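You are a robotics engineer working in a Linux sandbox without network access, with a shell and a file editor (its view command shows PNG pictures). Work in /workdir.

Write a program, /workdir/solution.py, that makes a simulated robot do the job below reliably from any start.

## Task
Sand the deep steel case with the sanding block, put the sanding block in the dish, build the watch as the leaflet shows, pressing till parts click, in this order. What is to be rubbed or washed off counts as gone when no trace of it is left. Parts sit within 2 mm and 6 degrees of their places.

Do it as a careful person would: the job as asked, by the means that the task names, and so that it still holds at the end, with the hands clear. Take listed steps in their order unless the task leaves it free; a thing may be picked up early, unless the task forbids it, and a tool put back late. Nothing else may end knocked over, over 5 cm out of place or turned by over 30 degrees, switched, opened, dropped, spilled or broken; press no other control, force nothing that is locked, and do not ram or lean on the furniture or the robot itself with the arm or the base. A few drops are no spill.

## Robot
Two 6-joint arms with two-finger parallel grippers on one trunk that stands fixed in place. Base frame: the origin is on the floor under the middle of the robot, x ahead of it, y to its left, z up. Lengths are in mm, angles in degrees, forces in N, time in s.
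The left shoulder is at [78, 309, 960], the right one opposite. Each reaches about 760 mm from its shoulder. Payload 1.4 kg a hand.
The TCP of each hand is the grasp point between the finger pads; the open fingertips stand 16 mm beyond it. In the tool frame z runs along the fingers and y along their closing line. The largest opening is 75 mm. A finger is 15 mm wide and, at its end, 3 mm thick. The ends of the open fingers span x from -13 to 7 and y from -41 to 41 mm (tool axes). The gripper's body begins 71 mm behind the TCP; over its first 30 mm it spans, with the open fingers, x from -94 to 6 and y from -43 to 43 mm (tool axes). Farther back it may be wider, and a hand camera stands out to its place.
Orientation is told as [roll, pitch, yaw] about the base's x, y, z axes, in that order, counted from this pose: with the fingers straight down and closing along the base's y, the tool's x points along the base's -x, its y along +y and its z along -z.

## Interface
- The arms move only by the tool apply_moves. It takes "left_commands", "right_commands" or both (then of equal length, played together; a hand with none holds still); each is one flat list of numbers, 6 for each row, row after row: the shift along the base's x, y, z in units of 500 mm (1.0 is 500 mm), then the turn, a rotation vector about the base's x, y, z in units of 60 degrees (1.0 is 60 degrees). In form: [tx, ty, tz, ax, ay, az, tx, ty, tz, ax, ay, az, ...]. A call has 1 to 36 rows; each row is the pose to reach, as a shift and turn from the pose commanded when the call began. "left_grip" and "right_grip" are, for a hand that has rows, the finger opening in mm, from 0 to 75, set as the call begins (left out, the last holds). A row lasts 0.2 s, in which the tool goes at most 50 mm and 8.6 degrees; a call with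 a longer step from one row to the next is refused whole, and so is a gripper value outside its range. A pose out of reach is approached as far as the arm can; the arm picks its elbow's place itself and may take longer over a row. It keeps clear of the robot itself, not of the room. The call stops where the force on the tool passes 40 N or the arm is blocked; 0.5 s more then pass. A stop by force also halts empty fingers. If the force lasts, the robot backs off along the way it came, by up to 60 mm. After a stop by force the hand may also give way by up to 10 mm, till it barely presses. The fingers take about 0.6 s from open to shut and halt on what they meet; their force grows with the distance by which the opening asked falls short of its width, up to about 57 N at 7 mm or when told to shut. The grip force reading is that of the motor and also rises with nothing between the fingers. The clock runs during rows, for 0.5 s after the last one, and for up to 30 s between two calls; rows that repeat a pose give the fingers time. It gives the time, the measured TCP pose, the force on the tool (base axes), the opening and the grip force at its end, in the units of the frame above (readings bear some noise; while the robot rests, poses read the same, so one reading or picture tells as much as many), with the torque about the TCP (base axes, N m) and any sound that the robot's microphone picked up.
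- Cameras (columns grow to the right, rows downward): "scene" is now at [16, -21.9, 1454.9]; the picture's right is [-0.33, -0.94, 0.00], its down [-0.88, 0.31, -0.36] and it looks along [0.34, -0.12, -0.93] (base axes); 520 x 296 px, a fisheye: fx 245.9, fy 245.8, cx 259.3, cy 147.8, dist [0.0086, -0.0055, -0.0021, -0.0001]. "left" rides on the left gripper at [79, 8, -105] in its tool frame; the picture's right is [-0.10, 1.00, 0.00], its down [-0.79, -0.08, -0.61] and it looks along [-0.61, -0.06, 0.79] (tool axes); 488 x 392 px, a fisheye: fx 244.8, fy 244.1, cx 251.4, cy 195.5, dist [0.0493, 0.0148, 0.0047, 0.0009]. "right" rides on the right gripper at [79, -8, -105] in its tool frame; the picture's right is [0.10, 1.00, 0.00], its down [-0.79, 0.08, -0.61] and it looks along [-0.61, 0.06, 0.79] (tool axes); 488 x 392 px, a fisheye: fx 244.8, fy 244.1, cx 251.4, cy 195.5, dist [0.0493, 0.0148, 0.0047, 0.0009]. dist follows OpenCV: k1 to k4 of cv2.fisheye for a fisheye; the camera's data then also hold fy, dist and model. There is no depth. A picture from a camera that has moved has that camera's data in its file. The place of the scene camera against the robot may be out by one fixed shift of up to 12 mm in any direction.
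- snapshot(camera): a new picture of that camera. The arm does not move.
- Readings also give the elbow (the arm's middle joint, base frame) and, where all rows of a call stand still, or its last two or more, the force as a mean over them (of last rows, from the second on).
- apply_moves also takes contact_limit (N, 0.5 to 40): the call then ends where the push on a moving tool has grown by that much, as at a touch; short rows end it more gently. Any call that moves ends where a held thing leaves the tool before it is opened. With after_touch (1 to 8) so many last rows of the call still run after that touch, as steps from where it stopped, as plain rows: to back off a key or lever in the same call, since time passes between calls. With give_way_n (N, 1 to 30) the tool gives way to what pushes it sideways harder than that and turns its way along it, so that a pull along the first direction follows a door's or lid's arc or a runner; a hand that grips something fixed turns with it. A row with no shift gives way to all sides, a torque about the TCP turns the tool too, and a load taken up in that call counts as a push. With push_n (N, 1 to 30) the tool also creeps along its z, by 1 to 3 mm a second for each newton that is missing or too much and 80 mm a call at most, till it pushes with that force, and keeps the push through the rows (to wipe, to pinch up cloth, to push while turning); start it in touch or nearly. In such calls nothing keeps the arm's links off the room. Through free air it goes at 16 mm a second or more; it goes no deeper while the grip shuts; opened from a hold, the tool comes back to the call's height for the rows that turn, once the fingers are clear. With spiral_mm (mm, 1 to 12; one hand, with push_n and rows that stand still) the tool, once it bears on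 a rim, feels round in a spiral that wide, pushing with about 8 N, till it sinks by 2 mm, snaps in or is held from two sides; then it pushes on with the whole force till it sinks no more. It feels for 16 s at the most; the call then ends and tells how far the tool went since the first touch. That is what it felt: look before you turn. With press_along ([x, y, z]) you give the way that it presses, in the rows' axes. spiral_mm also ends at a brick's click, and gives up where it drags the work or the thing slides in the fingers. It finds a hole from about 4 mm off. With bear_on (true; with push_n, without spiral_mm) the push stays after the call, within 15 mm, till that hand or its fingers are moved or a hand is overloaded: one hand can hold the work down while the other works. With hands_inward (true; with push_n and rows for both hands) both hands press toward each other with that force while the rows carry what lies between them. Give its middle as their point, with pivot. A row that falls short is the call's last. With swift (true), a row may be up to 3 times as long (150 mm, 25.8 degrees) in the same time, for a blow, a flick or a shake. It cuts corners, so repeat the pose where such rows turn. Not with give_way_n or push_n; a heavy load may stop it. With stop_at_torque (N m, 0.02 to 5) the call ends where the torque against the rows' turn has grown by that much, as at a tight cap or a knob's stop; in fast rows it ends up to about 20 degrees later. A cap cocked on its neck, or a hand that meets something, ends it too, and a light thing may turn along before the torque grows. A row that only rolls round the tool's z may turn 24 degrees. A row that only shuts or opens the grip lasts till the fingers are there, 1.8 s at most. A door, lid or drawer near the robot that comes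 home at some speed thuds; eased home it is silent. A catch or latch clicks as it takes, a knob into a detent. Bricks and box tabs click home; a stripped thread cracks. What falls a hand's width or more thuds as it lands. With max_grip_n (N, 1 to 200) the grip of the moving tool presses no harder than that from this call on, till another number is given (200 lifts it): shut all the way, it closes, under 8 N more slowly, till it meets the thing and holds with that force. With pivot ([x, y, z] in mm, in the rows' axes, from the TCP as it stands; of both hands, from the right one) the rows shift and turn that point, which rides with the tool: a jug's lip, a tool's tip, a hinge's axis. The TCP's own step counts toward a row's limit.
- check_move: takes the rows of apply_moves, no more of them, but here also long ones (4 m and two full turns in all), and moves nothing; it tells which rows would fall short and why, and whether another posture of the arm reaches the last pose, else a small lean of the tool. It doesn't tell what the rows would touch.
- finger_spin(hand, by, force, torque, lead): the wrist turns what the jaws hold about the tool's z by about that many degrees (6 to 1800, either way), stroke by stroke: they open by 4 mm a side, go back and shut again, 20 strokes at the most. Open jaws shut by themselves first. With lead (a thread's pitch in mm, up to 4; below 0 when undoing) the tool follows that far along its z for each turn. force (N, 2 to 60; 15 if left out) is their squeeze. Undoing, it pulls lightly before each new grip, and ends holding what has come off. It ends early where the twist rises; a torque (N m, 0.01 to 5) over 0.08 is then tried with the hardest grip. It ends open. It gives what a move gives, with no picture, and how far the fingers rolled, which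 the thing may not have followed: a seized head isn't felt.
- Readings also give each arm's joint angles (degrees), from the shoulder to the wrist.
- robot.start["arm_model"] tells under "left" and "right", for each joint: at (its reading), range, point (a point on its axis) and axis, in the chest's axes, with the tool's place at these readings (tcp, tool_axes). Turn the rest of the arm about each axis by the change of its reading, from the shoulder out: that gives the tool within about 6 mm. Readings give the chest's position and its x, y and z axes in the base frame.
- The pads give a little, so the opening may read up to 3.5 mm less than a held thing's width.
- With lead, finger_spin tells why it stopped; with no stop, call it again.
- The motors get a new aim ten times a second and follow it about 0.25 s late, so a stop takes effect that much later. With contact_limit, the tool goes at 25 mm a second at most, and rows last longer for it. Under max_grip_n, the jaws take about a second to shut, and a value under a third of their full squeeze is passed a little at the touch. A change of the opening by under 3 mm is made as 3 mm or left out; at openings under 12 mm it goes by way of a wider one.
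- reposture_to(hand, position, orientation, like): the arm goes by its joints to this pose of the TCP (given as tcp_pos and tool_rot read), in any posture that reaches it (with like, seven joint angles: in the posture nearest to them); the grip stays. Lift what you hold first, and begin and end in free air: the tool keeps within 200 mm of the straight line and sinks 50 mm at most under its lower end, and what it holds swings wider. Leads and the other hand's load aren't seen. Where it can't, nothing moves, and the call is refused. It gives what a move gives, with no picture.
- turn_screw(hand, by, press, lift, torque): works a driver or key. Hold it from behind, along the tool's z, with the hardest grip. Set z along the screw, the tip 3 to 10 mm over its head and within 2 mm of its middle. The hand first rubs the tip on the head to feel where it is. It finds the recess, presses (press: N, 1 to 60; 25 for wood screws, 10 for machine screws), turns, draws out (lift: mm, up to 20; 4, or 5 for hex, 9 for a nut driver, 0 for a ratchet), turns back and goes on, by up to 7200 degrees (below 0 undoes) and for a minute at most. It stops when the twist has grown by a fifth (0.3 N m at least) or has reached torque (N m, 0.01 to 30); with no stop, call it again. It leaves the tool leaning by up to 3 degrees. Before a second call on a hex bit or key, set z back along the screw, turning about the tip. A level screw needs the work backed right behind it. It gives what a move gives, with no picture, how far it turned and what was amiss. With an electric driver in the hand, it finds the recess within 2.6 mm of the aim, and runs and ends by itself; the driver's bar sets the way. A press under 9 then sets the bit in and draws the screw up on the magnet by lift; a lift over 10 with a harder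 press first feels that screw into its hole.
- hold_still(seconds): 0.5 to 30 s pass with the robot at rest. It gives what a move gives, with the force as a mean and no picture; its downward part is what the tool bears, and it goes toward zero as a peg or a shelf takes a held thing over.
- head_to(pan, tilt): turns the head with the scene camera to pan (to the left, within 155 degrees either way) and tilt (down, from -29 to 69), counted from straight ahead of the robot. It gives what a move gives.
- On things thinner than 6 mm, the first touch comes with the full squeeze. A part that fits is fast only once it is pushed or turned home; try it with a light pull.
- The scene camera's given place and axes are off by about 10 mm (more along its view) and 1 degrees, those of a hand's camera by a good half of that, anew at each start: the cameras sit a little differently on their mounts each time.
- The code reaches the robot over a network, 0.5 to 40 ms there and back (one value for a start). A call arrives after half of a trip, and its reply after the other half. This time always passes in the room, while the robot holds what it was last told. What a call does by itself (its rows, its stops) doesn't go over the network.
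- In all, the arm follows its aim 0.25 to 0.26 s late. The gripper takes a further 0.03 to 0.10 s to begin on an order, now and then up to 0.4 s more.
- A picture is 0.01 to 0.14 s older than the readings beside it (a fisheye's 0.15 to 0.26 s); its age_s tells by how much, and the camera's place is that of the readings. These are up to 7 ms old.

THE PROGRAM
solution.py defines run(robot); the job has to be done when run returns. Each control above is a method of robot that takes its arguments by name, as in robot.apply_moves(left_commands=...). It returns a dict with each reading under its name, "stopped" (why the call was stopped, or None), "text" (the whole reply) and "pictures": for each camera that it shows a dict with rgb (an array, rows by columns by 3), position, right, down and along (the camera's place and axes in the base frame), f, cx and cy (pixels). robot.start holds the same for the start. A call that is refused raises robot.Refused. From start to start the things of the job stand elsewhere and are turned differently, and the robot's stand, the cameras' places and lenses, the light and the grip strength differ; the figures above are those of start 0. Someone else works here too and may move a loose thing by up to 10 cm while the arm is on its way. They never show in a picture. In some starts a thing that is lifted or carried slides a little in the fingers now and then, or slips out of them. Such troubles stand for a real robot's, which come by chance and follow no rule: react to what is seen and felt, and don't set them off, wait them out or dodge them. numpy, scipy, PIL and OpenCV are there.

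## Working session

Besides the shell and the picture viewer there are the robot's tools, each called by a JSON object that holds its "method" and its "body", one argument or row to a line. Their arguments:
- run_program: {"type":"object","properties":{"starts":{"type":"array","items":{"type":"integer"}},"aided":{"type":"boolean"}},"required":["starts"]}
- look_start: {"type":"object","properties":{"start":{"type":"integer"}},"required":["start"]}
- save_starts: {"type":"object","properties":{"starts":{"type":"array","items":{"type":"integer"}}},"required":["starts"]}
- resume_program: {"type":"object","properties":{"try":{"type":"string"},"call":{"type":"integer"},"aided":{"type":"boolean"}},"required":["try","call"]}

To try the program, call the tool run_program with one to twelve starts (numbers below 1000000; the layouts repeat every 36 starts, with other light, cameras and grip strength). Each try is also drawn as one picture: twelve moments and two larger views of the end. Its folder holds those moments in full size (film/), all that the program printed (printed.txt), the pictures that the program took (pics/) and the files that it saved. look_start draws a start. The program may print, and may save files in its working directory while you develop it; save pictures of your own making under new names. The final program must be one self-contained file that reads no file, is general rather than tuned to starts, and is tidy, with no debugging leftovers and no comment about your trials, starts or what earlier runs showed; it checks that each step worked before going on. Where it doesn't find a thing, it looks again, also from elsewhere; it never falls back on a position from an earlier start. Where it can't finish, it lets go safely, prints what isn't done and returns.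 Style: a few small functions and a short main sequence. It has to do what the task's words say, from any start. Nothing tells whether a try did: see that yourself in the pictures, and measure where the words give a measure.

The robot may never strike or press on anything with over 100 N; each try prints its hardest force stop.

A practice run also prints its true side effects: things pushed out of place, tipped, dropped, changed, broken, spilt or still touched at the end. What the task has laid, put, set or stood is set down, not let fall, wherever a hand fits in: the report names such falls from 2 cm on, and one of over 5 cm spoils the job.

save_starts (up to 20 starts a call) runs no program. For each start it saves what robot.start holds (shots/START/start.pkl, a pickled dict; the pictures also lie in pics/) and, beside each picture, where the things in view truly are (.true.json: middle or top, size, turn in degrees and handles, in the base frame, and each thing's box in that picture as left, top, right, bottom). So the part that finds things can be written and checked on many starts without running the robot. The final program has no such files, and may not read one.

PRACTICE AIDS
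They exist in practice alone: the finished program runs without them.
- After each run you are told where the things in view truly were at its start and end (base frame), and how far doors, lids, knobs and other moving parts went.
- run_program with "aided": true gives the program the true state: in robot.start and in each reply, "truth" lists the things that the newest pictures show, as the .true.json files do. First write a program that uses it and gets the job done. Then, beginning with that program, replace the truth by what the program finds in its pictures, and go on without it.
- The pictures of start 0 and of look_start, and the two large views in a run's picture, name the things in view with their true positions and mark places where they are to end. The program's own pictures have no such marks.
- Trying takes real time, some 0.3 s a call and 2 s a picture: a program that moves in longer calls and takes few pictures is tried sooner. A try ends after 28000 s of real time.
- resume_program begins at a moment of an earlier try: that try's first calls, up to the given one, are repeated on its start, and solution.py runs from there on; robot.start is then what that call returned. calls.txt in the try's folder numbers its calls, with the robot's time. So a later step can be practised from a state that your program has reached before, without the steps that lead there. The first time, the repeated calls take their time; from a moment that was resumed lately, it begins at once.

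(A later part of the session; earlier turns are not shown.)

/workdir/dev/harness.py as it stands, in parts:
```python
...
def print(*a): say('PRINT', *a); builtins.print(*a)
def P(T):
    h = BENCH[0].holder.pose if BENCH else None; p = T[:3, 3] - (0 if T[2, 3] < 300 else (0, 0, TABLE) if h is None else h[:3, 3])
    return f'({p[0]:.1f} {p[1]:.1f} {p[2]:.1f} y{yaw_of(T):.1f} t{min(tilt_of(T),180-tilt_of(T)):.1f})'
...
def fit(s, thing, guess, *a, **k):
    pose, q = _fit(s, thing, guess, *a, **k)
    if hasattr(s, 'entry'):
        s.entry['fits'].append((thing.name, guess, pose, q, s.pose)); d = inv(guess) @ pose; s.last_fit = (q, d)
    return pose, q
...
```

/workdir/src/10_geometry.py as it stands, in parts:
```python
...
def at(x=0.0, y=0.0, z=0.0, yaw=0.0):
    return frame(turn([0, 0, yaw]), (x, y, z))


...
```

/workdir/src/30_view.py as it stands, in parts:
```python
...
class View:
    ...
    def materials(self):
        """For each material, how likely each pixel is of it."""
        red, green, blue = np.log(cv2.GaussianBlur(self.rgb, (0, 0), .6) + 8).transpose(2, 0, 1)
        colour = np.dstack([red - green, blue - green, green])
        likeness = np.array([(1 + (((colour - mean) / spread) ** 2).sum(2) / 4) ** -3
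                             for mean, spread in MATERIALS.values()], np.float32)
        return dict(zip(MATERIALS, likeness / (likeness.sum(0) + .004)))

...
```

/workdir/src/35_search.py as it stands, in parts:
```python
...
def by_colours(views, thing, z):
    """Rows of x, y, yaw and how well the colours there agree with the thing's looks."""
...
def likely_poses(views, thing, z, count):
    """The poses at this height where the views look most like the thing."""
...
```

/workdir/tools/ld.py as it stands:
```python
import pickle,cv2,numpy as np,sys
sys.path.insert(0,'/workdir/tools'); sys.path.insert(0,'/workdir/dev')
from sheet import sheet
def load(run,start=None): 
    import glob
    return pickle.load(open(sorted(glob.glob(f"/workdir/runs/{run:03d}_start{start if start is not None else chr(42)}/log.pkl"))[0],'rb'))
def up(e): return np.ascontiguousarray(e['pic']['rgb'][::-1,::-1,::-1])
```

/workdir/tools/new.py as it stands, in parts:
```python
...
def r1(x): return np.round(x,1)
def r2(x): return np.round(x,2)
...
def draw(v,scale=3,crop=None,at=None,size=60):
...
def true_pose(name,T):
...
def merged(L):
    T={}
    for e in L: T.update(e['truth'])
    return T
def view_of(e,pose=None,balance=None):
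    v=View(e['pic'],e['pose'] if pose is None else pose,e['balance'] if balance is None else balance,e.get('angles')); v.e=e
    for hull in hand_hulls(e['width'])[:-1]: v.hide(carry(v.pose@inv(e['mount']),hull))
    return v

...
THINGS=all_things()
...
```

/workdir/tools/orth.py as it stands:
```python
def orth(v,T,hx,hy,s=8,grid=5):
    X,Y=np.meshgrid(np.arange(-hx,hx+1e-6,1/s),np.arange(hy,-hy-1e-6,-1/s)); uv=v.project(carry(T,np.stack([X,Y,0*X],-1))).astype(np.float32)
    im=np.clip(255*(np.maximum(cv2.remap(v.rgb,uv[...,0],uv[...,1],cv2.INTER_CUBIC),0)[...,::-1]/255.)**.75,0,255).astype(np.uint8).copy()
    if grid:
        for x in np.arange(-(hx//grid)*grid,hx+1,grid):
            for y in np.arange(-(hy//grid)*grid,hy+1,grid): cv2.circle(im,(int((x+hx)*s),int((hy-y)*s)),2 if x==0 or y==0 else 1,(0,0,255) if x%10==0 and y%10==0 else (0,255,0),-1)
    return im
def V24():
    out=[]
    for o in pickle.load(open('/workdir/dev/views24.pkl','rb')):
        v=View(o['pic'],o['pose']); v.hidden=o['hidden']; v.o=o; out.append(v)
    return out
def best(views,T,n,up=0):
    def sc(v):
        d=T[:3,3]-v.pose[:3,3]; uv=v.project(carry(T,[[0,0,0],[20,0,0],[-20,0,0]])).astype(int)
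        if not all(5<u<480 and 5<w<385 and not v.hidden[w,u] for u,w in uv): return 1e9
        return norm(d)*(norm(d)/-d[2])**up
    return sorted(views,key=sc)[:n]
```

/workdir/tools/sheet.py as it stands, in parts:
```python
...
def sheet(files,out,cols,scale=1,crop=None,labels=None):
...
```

```bash
cd /workdir; grep -A200 -m1 "> drop_in movement" runs/019_start24/log.txt | grep -v "route\|detect \(parts\|strap\|dish\|sanding\)" | cut -c1-215 | sed 's/  */ /g' | head -150
```

```text
 167.5 > drop_in movement ring @58
 167.5 > take movement ring 0.00 None @58
 175.0 look #18 left (-54.8 197.6 44.5 y-89.7 t7.7) holder 0.23 shift [0 0 0]
 175.0 detect movement ring any ok #18 0.95 q 0.97 next [0.12] (-53.9 200.7 15.9 y0.0 t1.6) T[-54 202 17..22 y-120 t0] E[-0.1 -1.3 -0.8]
 175.0 detect dial ok #18 0.90 q 1.00 next [] (-88.6 139.0 17.5 y18.8 t1.6) T[-89 141 17..24 y170 t0] E[0.3 -1.9 1.1 118.8d]
 175.0 detect bezel ok #18 0.61 q 0.72 next [] (-137.2 166.9 18.5 y0.0 t1.6) T[-138 169 17..24 y-120 t0] E[0.7 -2.1 2.0]
 175.0 detect glass ok #18 0.47 q 0.60 next [] (-102.5 227.8 16.9 y60.3 t1.6) T[-103 230 17..22 y-120 t0] E[0.4 -2.2 0.5]
 179.0 arrive [-0.4 0.2 -1.6] F [-0.1, -0.9, 0.5]
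 182.2 arrive [-0.4 -0.7 1.6] F [-1.6, -0.2, 1.5]
 185.5 arrive [-0.4 -0.8 -0.7] F [0.2, -0.5, 0.2]
 185.5 look #19 left (-54.3 196.5 16.9 y-90.2 t8.8) holder 0.07 shift [0 0 0]
 185.5 detect movement ring ok #19 0.61 q 0.72 next [] (-53.7 201.4 15.9 y0.0 t1.6) T[-54 202 17..22 y-120 t0] E[0.2 -0.6 -0.9]
 190.1 look #20 left (-55.4 197.1 33.5 y-90.2 t9.1) holder 0.06 shift [0 0 0] | load q 0.47 d [-0.8 -0.1 0.1][0.9 -0.2 -0] at (-55.7 201.5 32.8 y-0.0 t1.9) T[-56 202 33..38 y-120 t1] E[0.2 -0.5 -1.0]
 190.1 > land left case (0.0 0.0 12.3 y-0.0 t0.0) 1.00 @70
 197.6 look #21 left (1.0 -2.8 49.2 y-90.2 t9.3) holder 0.92 shift [-0.3 0.3 0.4] | load q 0.55 d [-0.1 -0 -0][0.3 0.2 -0] at (0.7 1.6 48.3 y-0.0 t0.4) T[0 2 49..55 y-119 t2] E[0.5 -0.4 -1.4]
 197.6 case (0.0 0.0 21.7 y-0.0 t0.0) T[2 0 22..33 y-90 t0] E[0.0 0.0 -0.4 0.0d]
 200.9 arrive [0 -0.6 1.9] F [0.7, 0.5, 1.9]
 200.9 look #22 left (-0.3 -5.5 35.5 y-90.5 t9.6) holder 0.93 shift [-0.6 -0.5 0.4] | load q 0.63 d [0.1 -0.1 0][0 -0.2 -0] at (-0.5 -1.1 34.7 y-0.3 t0.2) T[-1 -1 35..41 y-120 t2] E[0.3 -0.1 -1.0]
 200.9 case (0.0 0.0 21.7 y-0.5 t0.0) T[2 0 22..33 y-90 t0] E[-0.0 -0.0 -0.4 -0.5d]
 204.5 arrive [-0.1 0.2 1.8] F [0.9, -0.4, 2.7]
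 204.5 look #23 left (-0.0 -4.0 35.4 y-90.2 t9.4) holder 0.91 shift [-0 0.1 0.3] | load q 0.67 d [-0 0 0][-0 -0 -0] at (-0.2 0.4 34.6 y0.0 t0.3) T[-1 0 35..41 y-119 t2] E[0.6 0.4 -1.1]
 204.5 case (0.0 0.0 21.7 y-0.5 t0.0) T[2 0 22..33 y-90 t0] E[-0.0 -0.0 -0.4 -0.5d]
 204.5 > let_go left @79
 208.9 look #24 left (-0.9 -3.3 51.2 y-90.2 t9.3) holder 0.93 shift [0.2 -0.5 -1]
 208.9 > drop_in dial @83
 208.9 > take dial 0.00 None @83
 215.5 look #25 left (-87.7 135.4 45.1 y-71.5 t8.3) holder 0.74 shift [0 0 0]
 215.5 detect dial any ok #25 0.96 q 1.00 next [0.11] (-89.2 139.2 17.0 y-100.2 t2.0) T[-89 141 17..24 y170 t0] E[-0.2 -1.7 0.6 -0.2d]
 215.5 detect bezel ok #25 0.76 q 0.83 next [] (-137.8 167.0 18.1 y0.0 t2.0) T[-138 169 17..24 y-120 t0] E[0.1 -2.0 1.5]
 215.5 detect glass ok #25 1.00 q 1.00 next [] (-103.3 228.1 16.1 y60.3 t2.0) T[-103 230 17..22 y-120 t0] E[-0.5 -1.8 -0.3]
 219.2 arrive [0.8 0.8 0.2] F [0.4, -0.9, 0.8]
 219.2 look #26 left (-87.1 136.8 20.9 y-70.3 t8.2) holder 0.42 shift [0 0 0]
 219.2 detect dial ok #26 0.83 q 1.00 next [] (-88.6 139.6 16.9 y-98.7 t2.0) T[-89 141 17..24 y170 t0] E[0.3 -1.4 0.5 1.3d]
 223.6 look #27 left (-89.4 136.3 36.1 y-70.4 t8.1) holder 0.59 shift [0 0 0] | load q 1.00 d [0.6 -0.5 0.4][-0.1 0.3 0] at (-90.4 138.9 33.3 y-98.8 t2.2) T[-91 141 33..40 y170 t0] E[0.5 -2.1 0.9 1.2d]
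 223.6 > land left case (0.0 0.0 10.0 y-0.0 t0.0) 1.00 @91
 235.2 look #28 left (2.7 2.6 49.6 y27.6 t8.8) holder 0.91 shift [-0 0.4 0.9] | load q 1.00 d [-0.2 0.1 0][-0.3 0.3 0] at (0.1 1.4 46.9 y-0.7 t0.4) T[-1 2 45..54 y-91 t2] E[0.9 -0.6 0.5 0.3d]
 238.3 arrive [0.2 -0.6 3] F [2.0, -1.1, 2.0]
 238.3 look #29 left (2.4 0.9 35.9 y27.7 t8.7) holder 0.89 shift [-0.5 0.3 0] | load q 1.00 d [0.1 -0.1 -0.1][-0.2 0.1 -0.5] at (-0.0 -0.4 33.1 y-1.1 t0.6) T[0 0 32..40 y-91 t2] E[-0.2 -0.4 0.7 -0.1d]
 238.3 > let_go left @98
 242.4 look #30 left (0.0 1.3 53.3 y27.7 t8.7) holder 0.92 shift [-0.3 -0.2 -0.2]
 242.4 > click_in glass 0.00 [(0.0 0.0 5.0 y-0.0 t0.0)] 8 @102
 242.4 > take glass 0.00 None @102
 250.5 look #31 left (-99.8 229.6 45.1 y30.6 t5.8) holder 0.76 shift [0 0 0]
 250.5 detect glass any NO #31 0.45 q 0.58 next [0.24] (-103.5 228.4 17.5 y60.3 t0.6) T[-103 230 17..22 y-120 t0] E[-0.6 -1.6 1.1]
 250.5 > search glass @104
 254.8 look #32 left (-116.2 228.1 124.4 y0.0 t8.2) holder 0.95 shift [2.1 0 -0.7]
 254.8 detect glass any ok #32 0.77 q 0.84 next [0.73] (16.5 -15.3 17.6 y0.0 t0.1) T[-103 230 17..22 y-120 t0] E[119.3 -245.3 1.2]
 267.2 look #33 left (17.5 -15.1 48.7 y-44.7 t7.9) holder 0.84 shift [-1.4 1.8 0.3]
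 267.2 detect glass any NO #33 0.35 q 0.50 next [0.05] (-3.0 1.8 33.0 y-0.5 t0.0) 
 267.2 > search glass @109
 272.0 look #34 left (1.2 -17.5 126.4 y-0.7 t7.8) holder 0.95 shift [-0.1 -1.4 0.5]
 272.0 detect glass any NO #34 0.33 q 0.48 next [0.32] (-1.8 1.1 33.0 y-0.5 t0.0) T[-103 230 17..22 y-120 t0] E[101.0 -228.9 16.6]
 280.2 look #35 left (-68.1 54.6 124.0 y-0.1 t7.6) holder 0.94 shift [0.3 0.2 -0.6]
 280.2 detect glass any ok #35 0.57 q 0.69 next [0.34] (-101.8 230.7 16.6 y0.0 t0.9) T[-103 230 17..22 y-120 t0] E[1.1 0.7 0.2]
 288.1 look #36 left (-96.2 229.0 43.6 y0.2 t6.8) holder 0.90 shift [2.4 -2.3 -1.6]
 288.1 detect glass any ok #36 0.49 q 0.62 next [0.29] (-98.7 226.5 14.9 y0.0 t0.6) T[-103 230 17..22 y-120 t0] E[4.1 -3.5 -1.5]
 288.1 detect bezel NO #36 0.21 q 0.36 next [] (-138.1 166.7 15.6 y0.0 t0.6) T[-138 169 17..24 y-120 t0] E[-0.3 -2.3 -0.9]
 292.0 arrive [-0.1 0.9 0.6] F [-0.2, -0.6, 1.3]
 292.0 look #37 left (-93.8 227.0 16.8 y0.4 t8.0) holder 0.88 shift [1.5 -0.4 -0.3]
 292.0 detect glass ok #37 0.47 q 0.60 next [] (-97.0 225.1 14.9 y0.0 t0.6) T[-103 230 17..22 y-120 t0] E[5.9 -4.9 -1.5]
 295.6 arrive [-0.9 -0.8 -0.5] F [-0.4, 0.8, 0.7]
 295.6 look #38 left (-93.3 223.9 15.5 y-0.2 t7.5) holder 0.91 shift [1 -0.5 -0.6]
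 295.6 detect glass ok #38 0.52 q 0.65 next [] (-96.6 224.6 14.9 y0.0 t0.6) T[-103 230 17..22 y-120 t0] E[6.2 -5.4 -1.5]
 300.2 look #39 left (-96.2 223.6 32.0 y-0.2 t7.3) holder 0.92 shift [-0.4 0.4 -0.2] | load q 0.77 d [1 -0.7 -0.1][0.4 1.4 -0] at (-99.3 224.0 31.8 y-0.1 t2.3) T[-106 228 34..39 y-120 t0] E[6.6 -4.0 -2.6]
 300.2 > land left case (0.0 0.0 11.3 y-0.0 t0.0) 0.70 @124
 309.1 look #40 left (1.4 6.4 49.6 y-0.5 t9.1) holder 0.92 shift [-2 5.9 1.8] | load q 0.82 d [-0.1 -0.4 0.2][0.2 -1.3 0] at (-1.8 6.4 49.5 y-0.4 t0.8) T[-3 7 48..55 y-121 t2] E[1.0 -0.6 1.1]
 312.3 arrive [0.5 -0.3 4.4] F [0.9, 0.4, 2.8]
 312.3 look #41 left (3.4 0.2 35.9 y-0.7 t8.8) holder 0.92 shift [-0.4 0.5 -0] | load q 0.88 d [0.1 -0.1 0][-0.2 0.3 -0] at (0.3 0.1 35.9 y-0.6 t0.2) T[0 0 34..41 y-121 t2] E[0.1 0.2 0.5]
 312.3 > let_go left @130
 316.5 look #42 left (-0.4 0.6 49.1 y-0.9 t8.2) holder 0.93 shift [-0.3 -0.9 -0.7]
 316.5 detect glass ok #42 0.54 q 0.67 next [] (0.7 1.0 33.0 y-0.6 t0.0) T[0 1 33..38 y-125 t0] E[0.5 0.0 -0.4]
 316.5 > press glass [(0.0 0.0 5.0 y-0.0 t0.0)] 8 @134
 322.5 look #43 left (3.7 -2.3 46.1 y-74.9 t8.2) holder 0.96 shift [1.1 -0.2 -0.5]
 325.9 arrive [-0.1 -1.3 2] F [0.8, -0.5, 1.5]
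 329.3 arrive [0.1 -1.3 2.1] F [1.4, 0.2, 0.9]
 332.8 arrive [0.6 -1.3 2.1] F [0.1, 0.5, 0.5]
 332.8 look #44 left (1.9 -3.4 39.8 y-75.6 t8.2) holder 0.94 shift [-0.2 0.2 0.3]
 338.1 TEXT ['heard: snap'] [-0.7, -0.4, 30.0] width 8.3
 341.9 < press True
 341.9 > click_in bezel 0.00 [(0.0 0.0 6.8 y-0.0 t0.0)] 39 @149
 341.9 > take bezel 0.00 None @149
 351.2 look #45 left (-137.1 164.8 44.7 y-74.7 t8.3) holder 0.29 shift [0 0 0]
 351.2 detect bezel any ok #45 0.63 q 0.74 next [0.09] (-137.3 169.5 12.4 y60.4 t0.8) T[-138 169 17..24 y-120 t0] E[0.5 0.6 -4.1]
 355.3 arrive [-1.3 0.4 0.4] F [0.3, 0.2, 0.8]
 355.3 look #46 left (-137.7 166.6 15.8 y-74.5 t8.1) holder 0.12 shift [0 0 0]
 355.3 detect bezel ok #46 0.57 q 0.68 next [] (-136.6 168.6 12.3 y60.4 t0.8) T[-138 169 17..24 y-120 t0] E[1.3 -0.3 -4.2]
 358.9 arrive [0.2 -0.4 -0.5] F [-0.4, 0.6, 0.6]
 358.9 look #47 left (-135.4 165.0 15.0 y-74.8 t8.1) holder 0.13 shift [0 0 0]
 358.9 detect bezel ok #47 0.50 q 0.63 next [] (-136.9 169.0 12.3 y60.4 t0.8) T[-138 169 17..24 y-120 t0] E[1.0 0.0 -4.2]
 363.7 look #48 left (-138.1 165.8 31.3 y-74.7 t8.1) holder 0.30 shift [0 0 0] | load q 0.62 d [-0 -0.4 -0][-0.1 -0.6 -0] at (-138.8 169.4 29.1 y60.3 t0.6) T[-140 169 34..41 y-120 t0] E[1.0 0.4 -4.4]
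 363.7 > land left case (0.0 0.0 10.8 y30.0 t0.0) 0.70 @161
 373.9 look #49 left (0.7 -3.0 49.5 y-105.2 t8.5) holder 0.79 shift [1 -0.2 0.6] | load q 0.74 d [-0.3 -0.1 -0.3][0.4 0.2 -0] at (1.7 0.2 46.9 y29.8 t0.2) T[1 1 47..55 y-150 t1] E[0.5 -0.8 -0.6]
 373.9 case (0.0 0.0 21.7 y4.0 t0.0) T[2 1 22..33 y-88 t0] E[-0.0 -0.8 -0.4 2.0d]
 377.1 arrive [-0.3 -0.5 1.5] F [0.2, 0.6, 0.1]
 377.1 look #50 left (-2.1 -4.2 33.4 y-100.9 t9.1) holder 0.90 shift [-0.8 -0.3 -1.7] | load q 0.68 d [0.4 0.2 0.2][-0 0.6 0] at (-1.2 -0.5 31.0 y34.2 t1.5) T[-1 1 32..40 y-146 t1] E[-0.3 -1.5 -1.5]
 377.1 case (0.0 0.0 21.7 y4.5 t0.0) T[1 0 22..33 y-89 t0] E[1.0 0.2 -0.4 3.5d]
 380.6 arrive [0.6 -0.4 3.2] F [-0.8, 0.2, 0.6]
 380.6 look #51 left (-0.3 -5.1 36.7 y-100.7 t8.4) holder 0.89 shift [0.1 -1 0.1] | load q 0.79 d [-0.2 -0 -0.2][-0.3 0.1 0] at (0.5 -1.5 34.2 y34.3 t0.7) T[0 0 35..45 y-146 t2] E[0.3 -1.5 -2.3]
 380.6 case (0.0 0.0 21.7 y4.0 t0.0) T[1 0 22..34 y-89 t0] E[1.0 0.2 -0.4 3.0d]
 384.2 arrive [-0.9 -1 1] F [-0.6, 0.4, 0.2]
 384.2 look #52 left (-1.4 -4.4 34.8 y-101.2 t8.1) holder 0.92 shift [0.4 0.1 0.3] | load q 0.67 d [-0.6 -0.4 -0.2][-0.2 -0.4 0] at (-0.9 -1.6 32.1 y33.8 t0.3) T[-1 1 33..43 y-146 t2] E[-0.1 -2.6 -2.4]
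 384.2 case (0.0 0.0 21.7 y3.5 t0.0) T[1 0 22..33 y-89 t0] E[1.0 0.1 -0.4 2.5d]
 387.7 arrive [1.1 -0.8 3.9] F [0.0, 0.6, 1.5]
 391.2 arrive [-1.6 -0.9 1.3] F [-1.5, 0.9, 1.0]
 394.7 arrive [-1 -0.9 2] F [-1.0, 0.4, 0.4]
 394.7 look #53 left (-1.4 -4.0 35.4 y-101.5 t7.8) holder 0.90 shift [0.2 -0.2 -0.2] | load q 0.64 d [-0.2 -0.3 -0.1][-0.4 0.4 0] at (-0.9 -1.5 32.7 y33.6 t0.5) T[-1 1 34..43 y-147 t3] E[-0.1 -2.5 -1.8]
 394.7 case (0.0 0.0 21.7 y3.5 t0.0) T[1 0 22..33 y-89 t0] E[1.0 0.1 -0.4 2.5d]
 398.3 arrive [-0.3 -1.7 1.3] F [1.1, 0.0, 1.1]
 401.8 arrive [0.4 -0.5 2.2] F [0.1, 0.1, 2.2]
 401.8 look #54 left (-0.5 -2.7 35.9 y-101.3 t7.2) holder 0.89 shift [-0.3 0.4 0] | load q 0.67 d [0 -0.1 -0.1][-0.5 0.7 -0] at (0.1 -0.2 33.1 y33.7 t0.8) T[0 2 34..44 y-147 t3] E[-0.1 -2.2 -2.4]
 401.8 case (0.0 0.0 21.7 y4.0 t0.0) T[1 0 22..34 y-89 t0] E[1.0 0.2 -0.4 3.0d]
 401.8 > let_go left @186
 405.9 look #55 left (-2.2 -1.5 52.4 y-101.4 t7.2) holder 0.90 shift [1.2 0 -0.7]
 405.9 detect bezel ok #55 0.70 q 0.79 next [] (1.5 1.1 32.5 y33.7 t0.0) T[1 0 32..39 y-139 t0] E[0.3 1.1 0.0]
 405.9 > press bezel [(0.0 0.0 6.8 y-0.0 t0.0)] 39 @190
 409.1 look #56 left (1.0 -3.5 49.6 y-71.8 t7.9) holder 0.95 shift [-0.4 -0.6 2]
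 412.5 arrive [-0.4 -0.2 2.5] F [2.1, -1.4, 2.2]
 412.5 look #57 left (2.3 -0.6 40.9 y-71.1 t7.5) holder 0.88 shift [-0 1.6 -0.2]
 415.9 arrive [1.1 -1 2.6] F [1.3, -0.2, 2.0]
 419.4 arrive [0.1 -1 2.7] F [-1.0, 0.7, 0.8]
 419.4 look #58 left (2.5 -3.0 41.5 y-71.5 t8.5) holder 0.92 shift [-0.2 0.2 0.1]
 423.9 TEXT ['heard: snap'] [0.9, -0.9, 23.3] width 39.2
 427.1 < press True
 427.1 > fit_strap buckle strap @205
 427.1 > click_in buckle strap [0 2 2 4 4] [(6.0 0.0 3.6 y-0.0 t0.0) (8.0 0.0 3.6 y-0.0 t0.0) (11.0 0.0 3.6 y-0.0 t0.0)] 0 @205
 427.1 > take buckle strap [0 2 2 4 4] None @205
 445.7 look #59 right (-135.1 -280.1 48.3 y13.6 t3.6) holder 0.98 shift [0 0 0]
 445.7 detect buckle strap any ok #59 0.73 q 0.75 next [0.68] (-116.8 -276.7 10.2 y-166.2 t8.1) T[-149 -281 0..4 y14 t0] E[-8.8 -5.8 16.1 -0.2d]
 451.2 arrive [-0.8 -0.2 0.3] F [-0.3, -0.1, 0.9]
 451.2 look #60 right (-139.5 -282.4 16.8 y14.0 t6.0) holder 0.65 shift [0 0 0]
 451.2 detect buckle strap ok #60 0.65 q 0.70 next [] (-116.0 -275.5 6.2 y-165.9 t6.6) T[-149 -281 0..4 y14 t0] E[-8.1 -4.8 11.1 0.1d]
 454.9 arrive [-1.6 -0.1 -0.6] F [0.3, -0.3, 0.1]
 454.9 look #61 right (-139.7 -281.2 11.4 y14.0 t7.2) holder 0.66 shift [0 0 0]
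 454.9 detect buckle strap ok #61 0.64 q 0.69 next [] (-114.9 -275.1 4.7 y-166.4 t5.4) T[-149 -281 0..4 y14 t0] E[-7.2 -4.2 8.6 -0.4d]
 458.5 arrive [-0.3 -0 0.2] F [0.1, -0.3, 0.9]
 458.5 look #62 right (-137.4 -280.7 10.1 y13.8 t8.8) holder 0.63 shift [0 0 0]
 458.5 detect buckle strap ok #62 0.62 q 0.67 next [] (-115.9 -275.1 4.9 y-165.7 t6.2) T[-149 -281 0..4 y14 t0] E[-8.1 -4.6 9.5 0.3d]
 464.9 ! take Trouble('the fingers missed the buckle strap')
 464.9 ! click_in Trouble('the fingers missed the buckle strap')
 464.9 ! fit_strap Trouble('the fingers missed the buckle strap')
 464.9 PRINT trying again: the fingers missed the buckle strap
 464.9 > fit_strap buckle strap @221
 464.9 > click_in buckle strap [0 2 2 4 4] [(6.0 0.0 3.6 y-0.0 t0.0) (8.0 0.0 3.6 y-0.0 t0.0) (11.0 0.0 3.6 y-0.0 t0.0)] 0 @221
 464.9 > take buckle strap [0 2 2 4 4] None @221
 468.6 look #63 right (-137.0 -280.1 47.3 y14.1 t8.2) holder 0.94 shift [0 0 0]
 468.6 detect buckle strap any ok #63 0.75 q 0.76 next [0.73] (-108.2 -263.9 -2.5 y-167.0 t9.2) T[-151 -273 0..4 y14 t0] E[1.2 -0.5 -9.4 -1.0d]
 468.6 ! take Trouble('no hold on the buckle strap serves')
 468.6 ! click_in Trouble('no hold on the buckle strap serves')
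 468.6 ! fit_strap Trouble('no hold on the buckle strap serves')
 468.6 PRINT trying again: no hold on the buckle strap serves
```

```bash
cd /workdir; python3 - <<'E'
exec(open('/workdir/tools/new.py').read())
L=load(19,24); T=merged(L[:10]); H=L[-1]['things']['holder']; off=H[:3,3]-[469.8,100,740]
ims=[]
e=L[59]; v=view_of(e); P=at(*off)@true_pose('buckle strap',T)
pose,q=v.fit(THINGS['buckle strap'],P,(6,6,.1,.1,.1,5),(8,5,3,2,2)); print(q)
ims.append(orth(v,pose@at(42,0,3.6),52,18,s=12,grid=10))
e=L[5]; v=view_of(e); P=at(*off)@true_pose('tail strap',T)
pose,q=v.fit(THINGS['tail strap'],P,(6,6,.1,.1,.1,5),(14,8,5,3,2,2)); print(q)
ims.append(orth(v,pose@at(60,0,3.6),68,18,s=9,grid=10))
sheet(ims,'/tmp/a.png',1)
sheet([draw(view_of(L[59]),1.5),draw(view_of(load(19,12)[5]),1.5)],'/tmp/b.png',2)
E
```

```text
0.5789473684210527
0.7063492063492064
```

View /tmp/a.png

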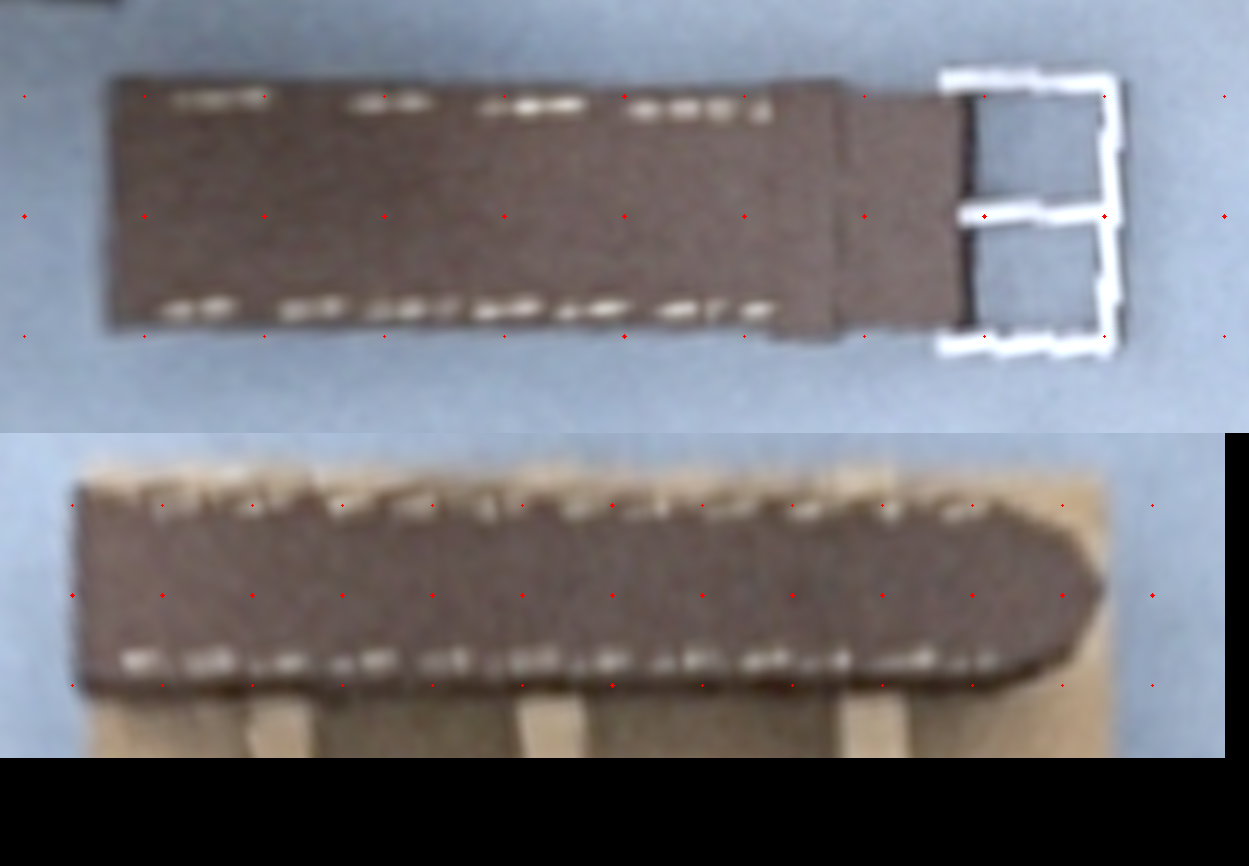

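View /tmp/b.png

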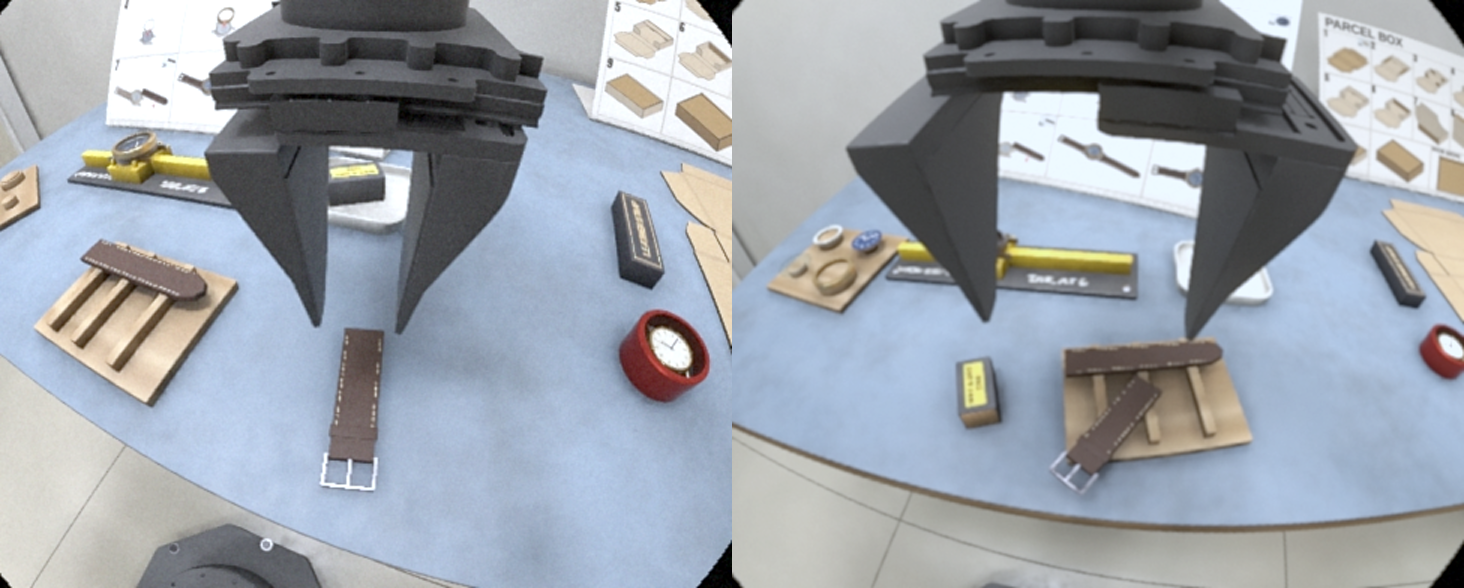

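```bash
cd /workdir; head -9 runs/019_start12/log.txt | cut -c1-120; python3 - <<'E'
exec(open('/workdir/tools/new.py').read())
L=load(19,12); V=[view_of(e) for e in L[:8]]; b=THINGS['sanding block']; H=L[-1]['things']['holder']
for vs,n in [(V,'all')]+[([v],i) for i,v in enumerate(V)]:
    F=by_colours(vs,b,762); P=likely_poses(vs,b,740,5)
    print(n,[ (r1(p[:2,3]-H[:2,3]).tolist(), r2(F[norm(F[:,:2]-p[:2,3],axis=1)<3,3].max())) for p in P[:3]])
v=V[5]; 
for m in ('yellow','dark','table','wood','leather'): pass
im=np.vstack([np.hstack([v.materials[m][::-1,::-1][200:340,120:380] for m in ms]) for ms in (('yellow','dark','table'),('wood','leather','grey'))])
cv2.imwrite('/tmp/a.png',cv2.resize(im*255,None,fx=1.5,fy=1.5))
E
```

```text
   0.0  > survey @0
  17.6   look #0 left (-40.0 27.2 126.4 y13.2 t7.4) holder 0.82 shift [2.1 2.4 -0]
  21.6   look #1 left (24.9 128.3 129.9 y0.1 t7.0) holder 0.90 shift [0.4 -0.7 3]
  29.0   look #2 left (-84.1 189.8 124.9 y0.1 t8.0) holder 0.95 shift [1.1 0.1 0.1]
  33.8   look #3 left (-164.4 41.6 126.2 y-0.2 t7.6) holder 0.77 shift [1.2 1.7 -1]
  57.4   look #4 right (-6.4 -21.4 160.2 y43.8 t14.5) holder 0.70 shift [4.6 -5.4 8]
  68.1   look #5 right (-165.5 -129.2 125.3 y0.5 t7.8) holder 0.68 shift [0 0 0]
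  73.7   look #6 right (-144.8 -295.5 126.7 y-0.1 t7.6) holder 0.71 shift [0.1 4.1 0.9]
  80.1   look #7 right (-13.9 -216.2 125.7 y0.1 t8.6) holder 0.86 shift [1.1 4.5 -1.5]
all [([-2.1, 83.8], np.float64(0.39)), ([-2.8, -125.8], np.float64(0.32)), ([-2.5, 87.2], np.float64(0.36))]
0 [([-26.1, 7.8], np.float64(0.35)), ([-26.1, -6.2], np.float64(0.33)), ([-0.9, 89.4], np.float64(0.25))]
1 [([-2.1, 83.8], np.float64(0.59)), ([-4.1, -48.2], np.float64(0.37)), ([-4.1, 61.8], np.float64(0.37))]
2 [([-145.0, -43.4], np.float64(0.77)), ([-146.4, -43.8], np.float64(0.77)), ([-145.2, -40.5], np.float64(0.77))]
3 [([-143.0, -39.4], np.float64(0.8)), ([-142.4, -39.8], np.float64(0.8)), ([-143.2, -38.5], np.float64(0.8))]
4 [([-2.1, 29.8], np.float64(0.44)), ([-24.1, -24.2], np.float64(0.36)), ([-1.3, -108.6], np.float64(0.35))]
5 [([-141.0, -53.4], np.float64(0.61)), ([-142.4, -51.8], np.float64(0.61)), ([-8.4, -145.8], np.float64(0.23))]
6 [([-144.2, -32.4], np.float64(0.52)), ([-144.1, -32.6], np.float64(0.52)), ([-144.1, -31.0], np.float64(0.52))]
7 [([-4.1, -128.2], np.float64(0.38)), ([-21.6, 10.4], np.float64(0.34)), ([-0.5, -130.0], np.float64(0.37))][ WARN:0@4.785] global loadsave.cpp:1063 imwrite_ Unsupported depth image for selected encoder is fallbacked to CV_8U.
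```

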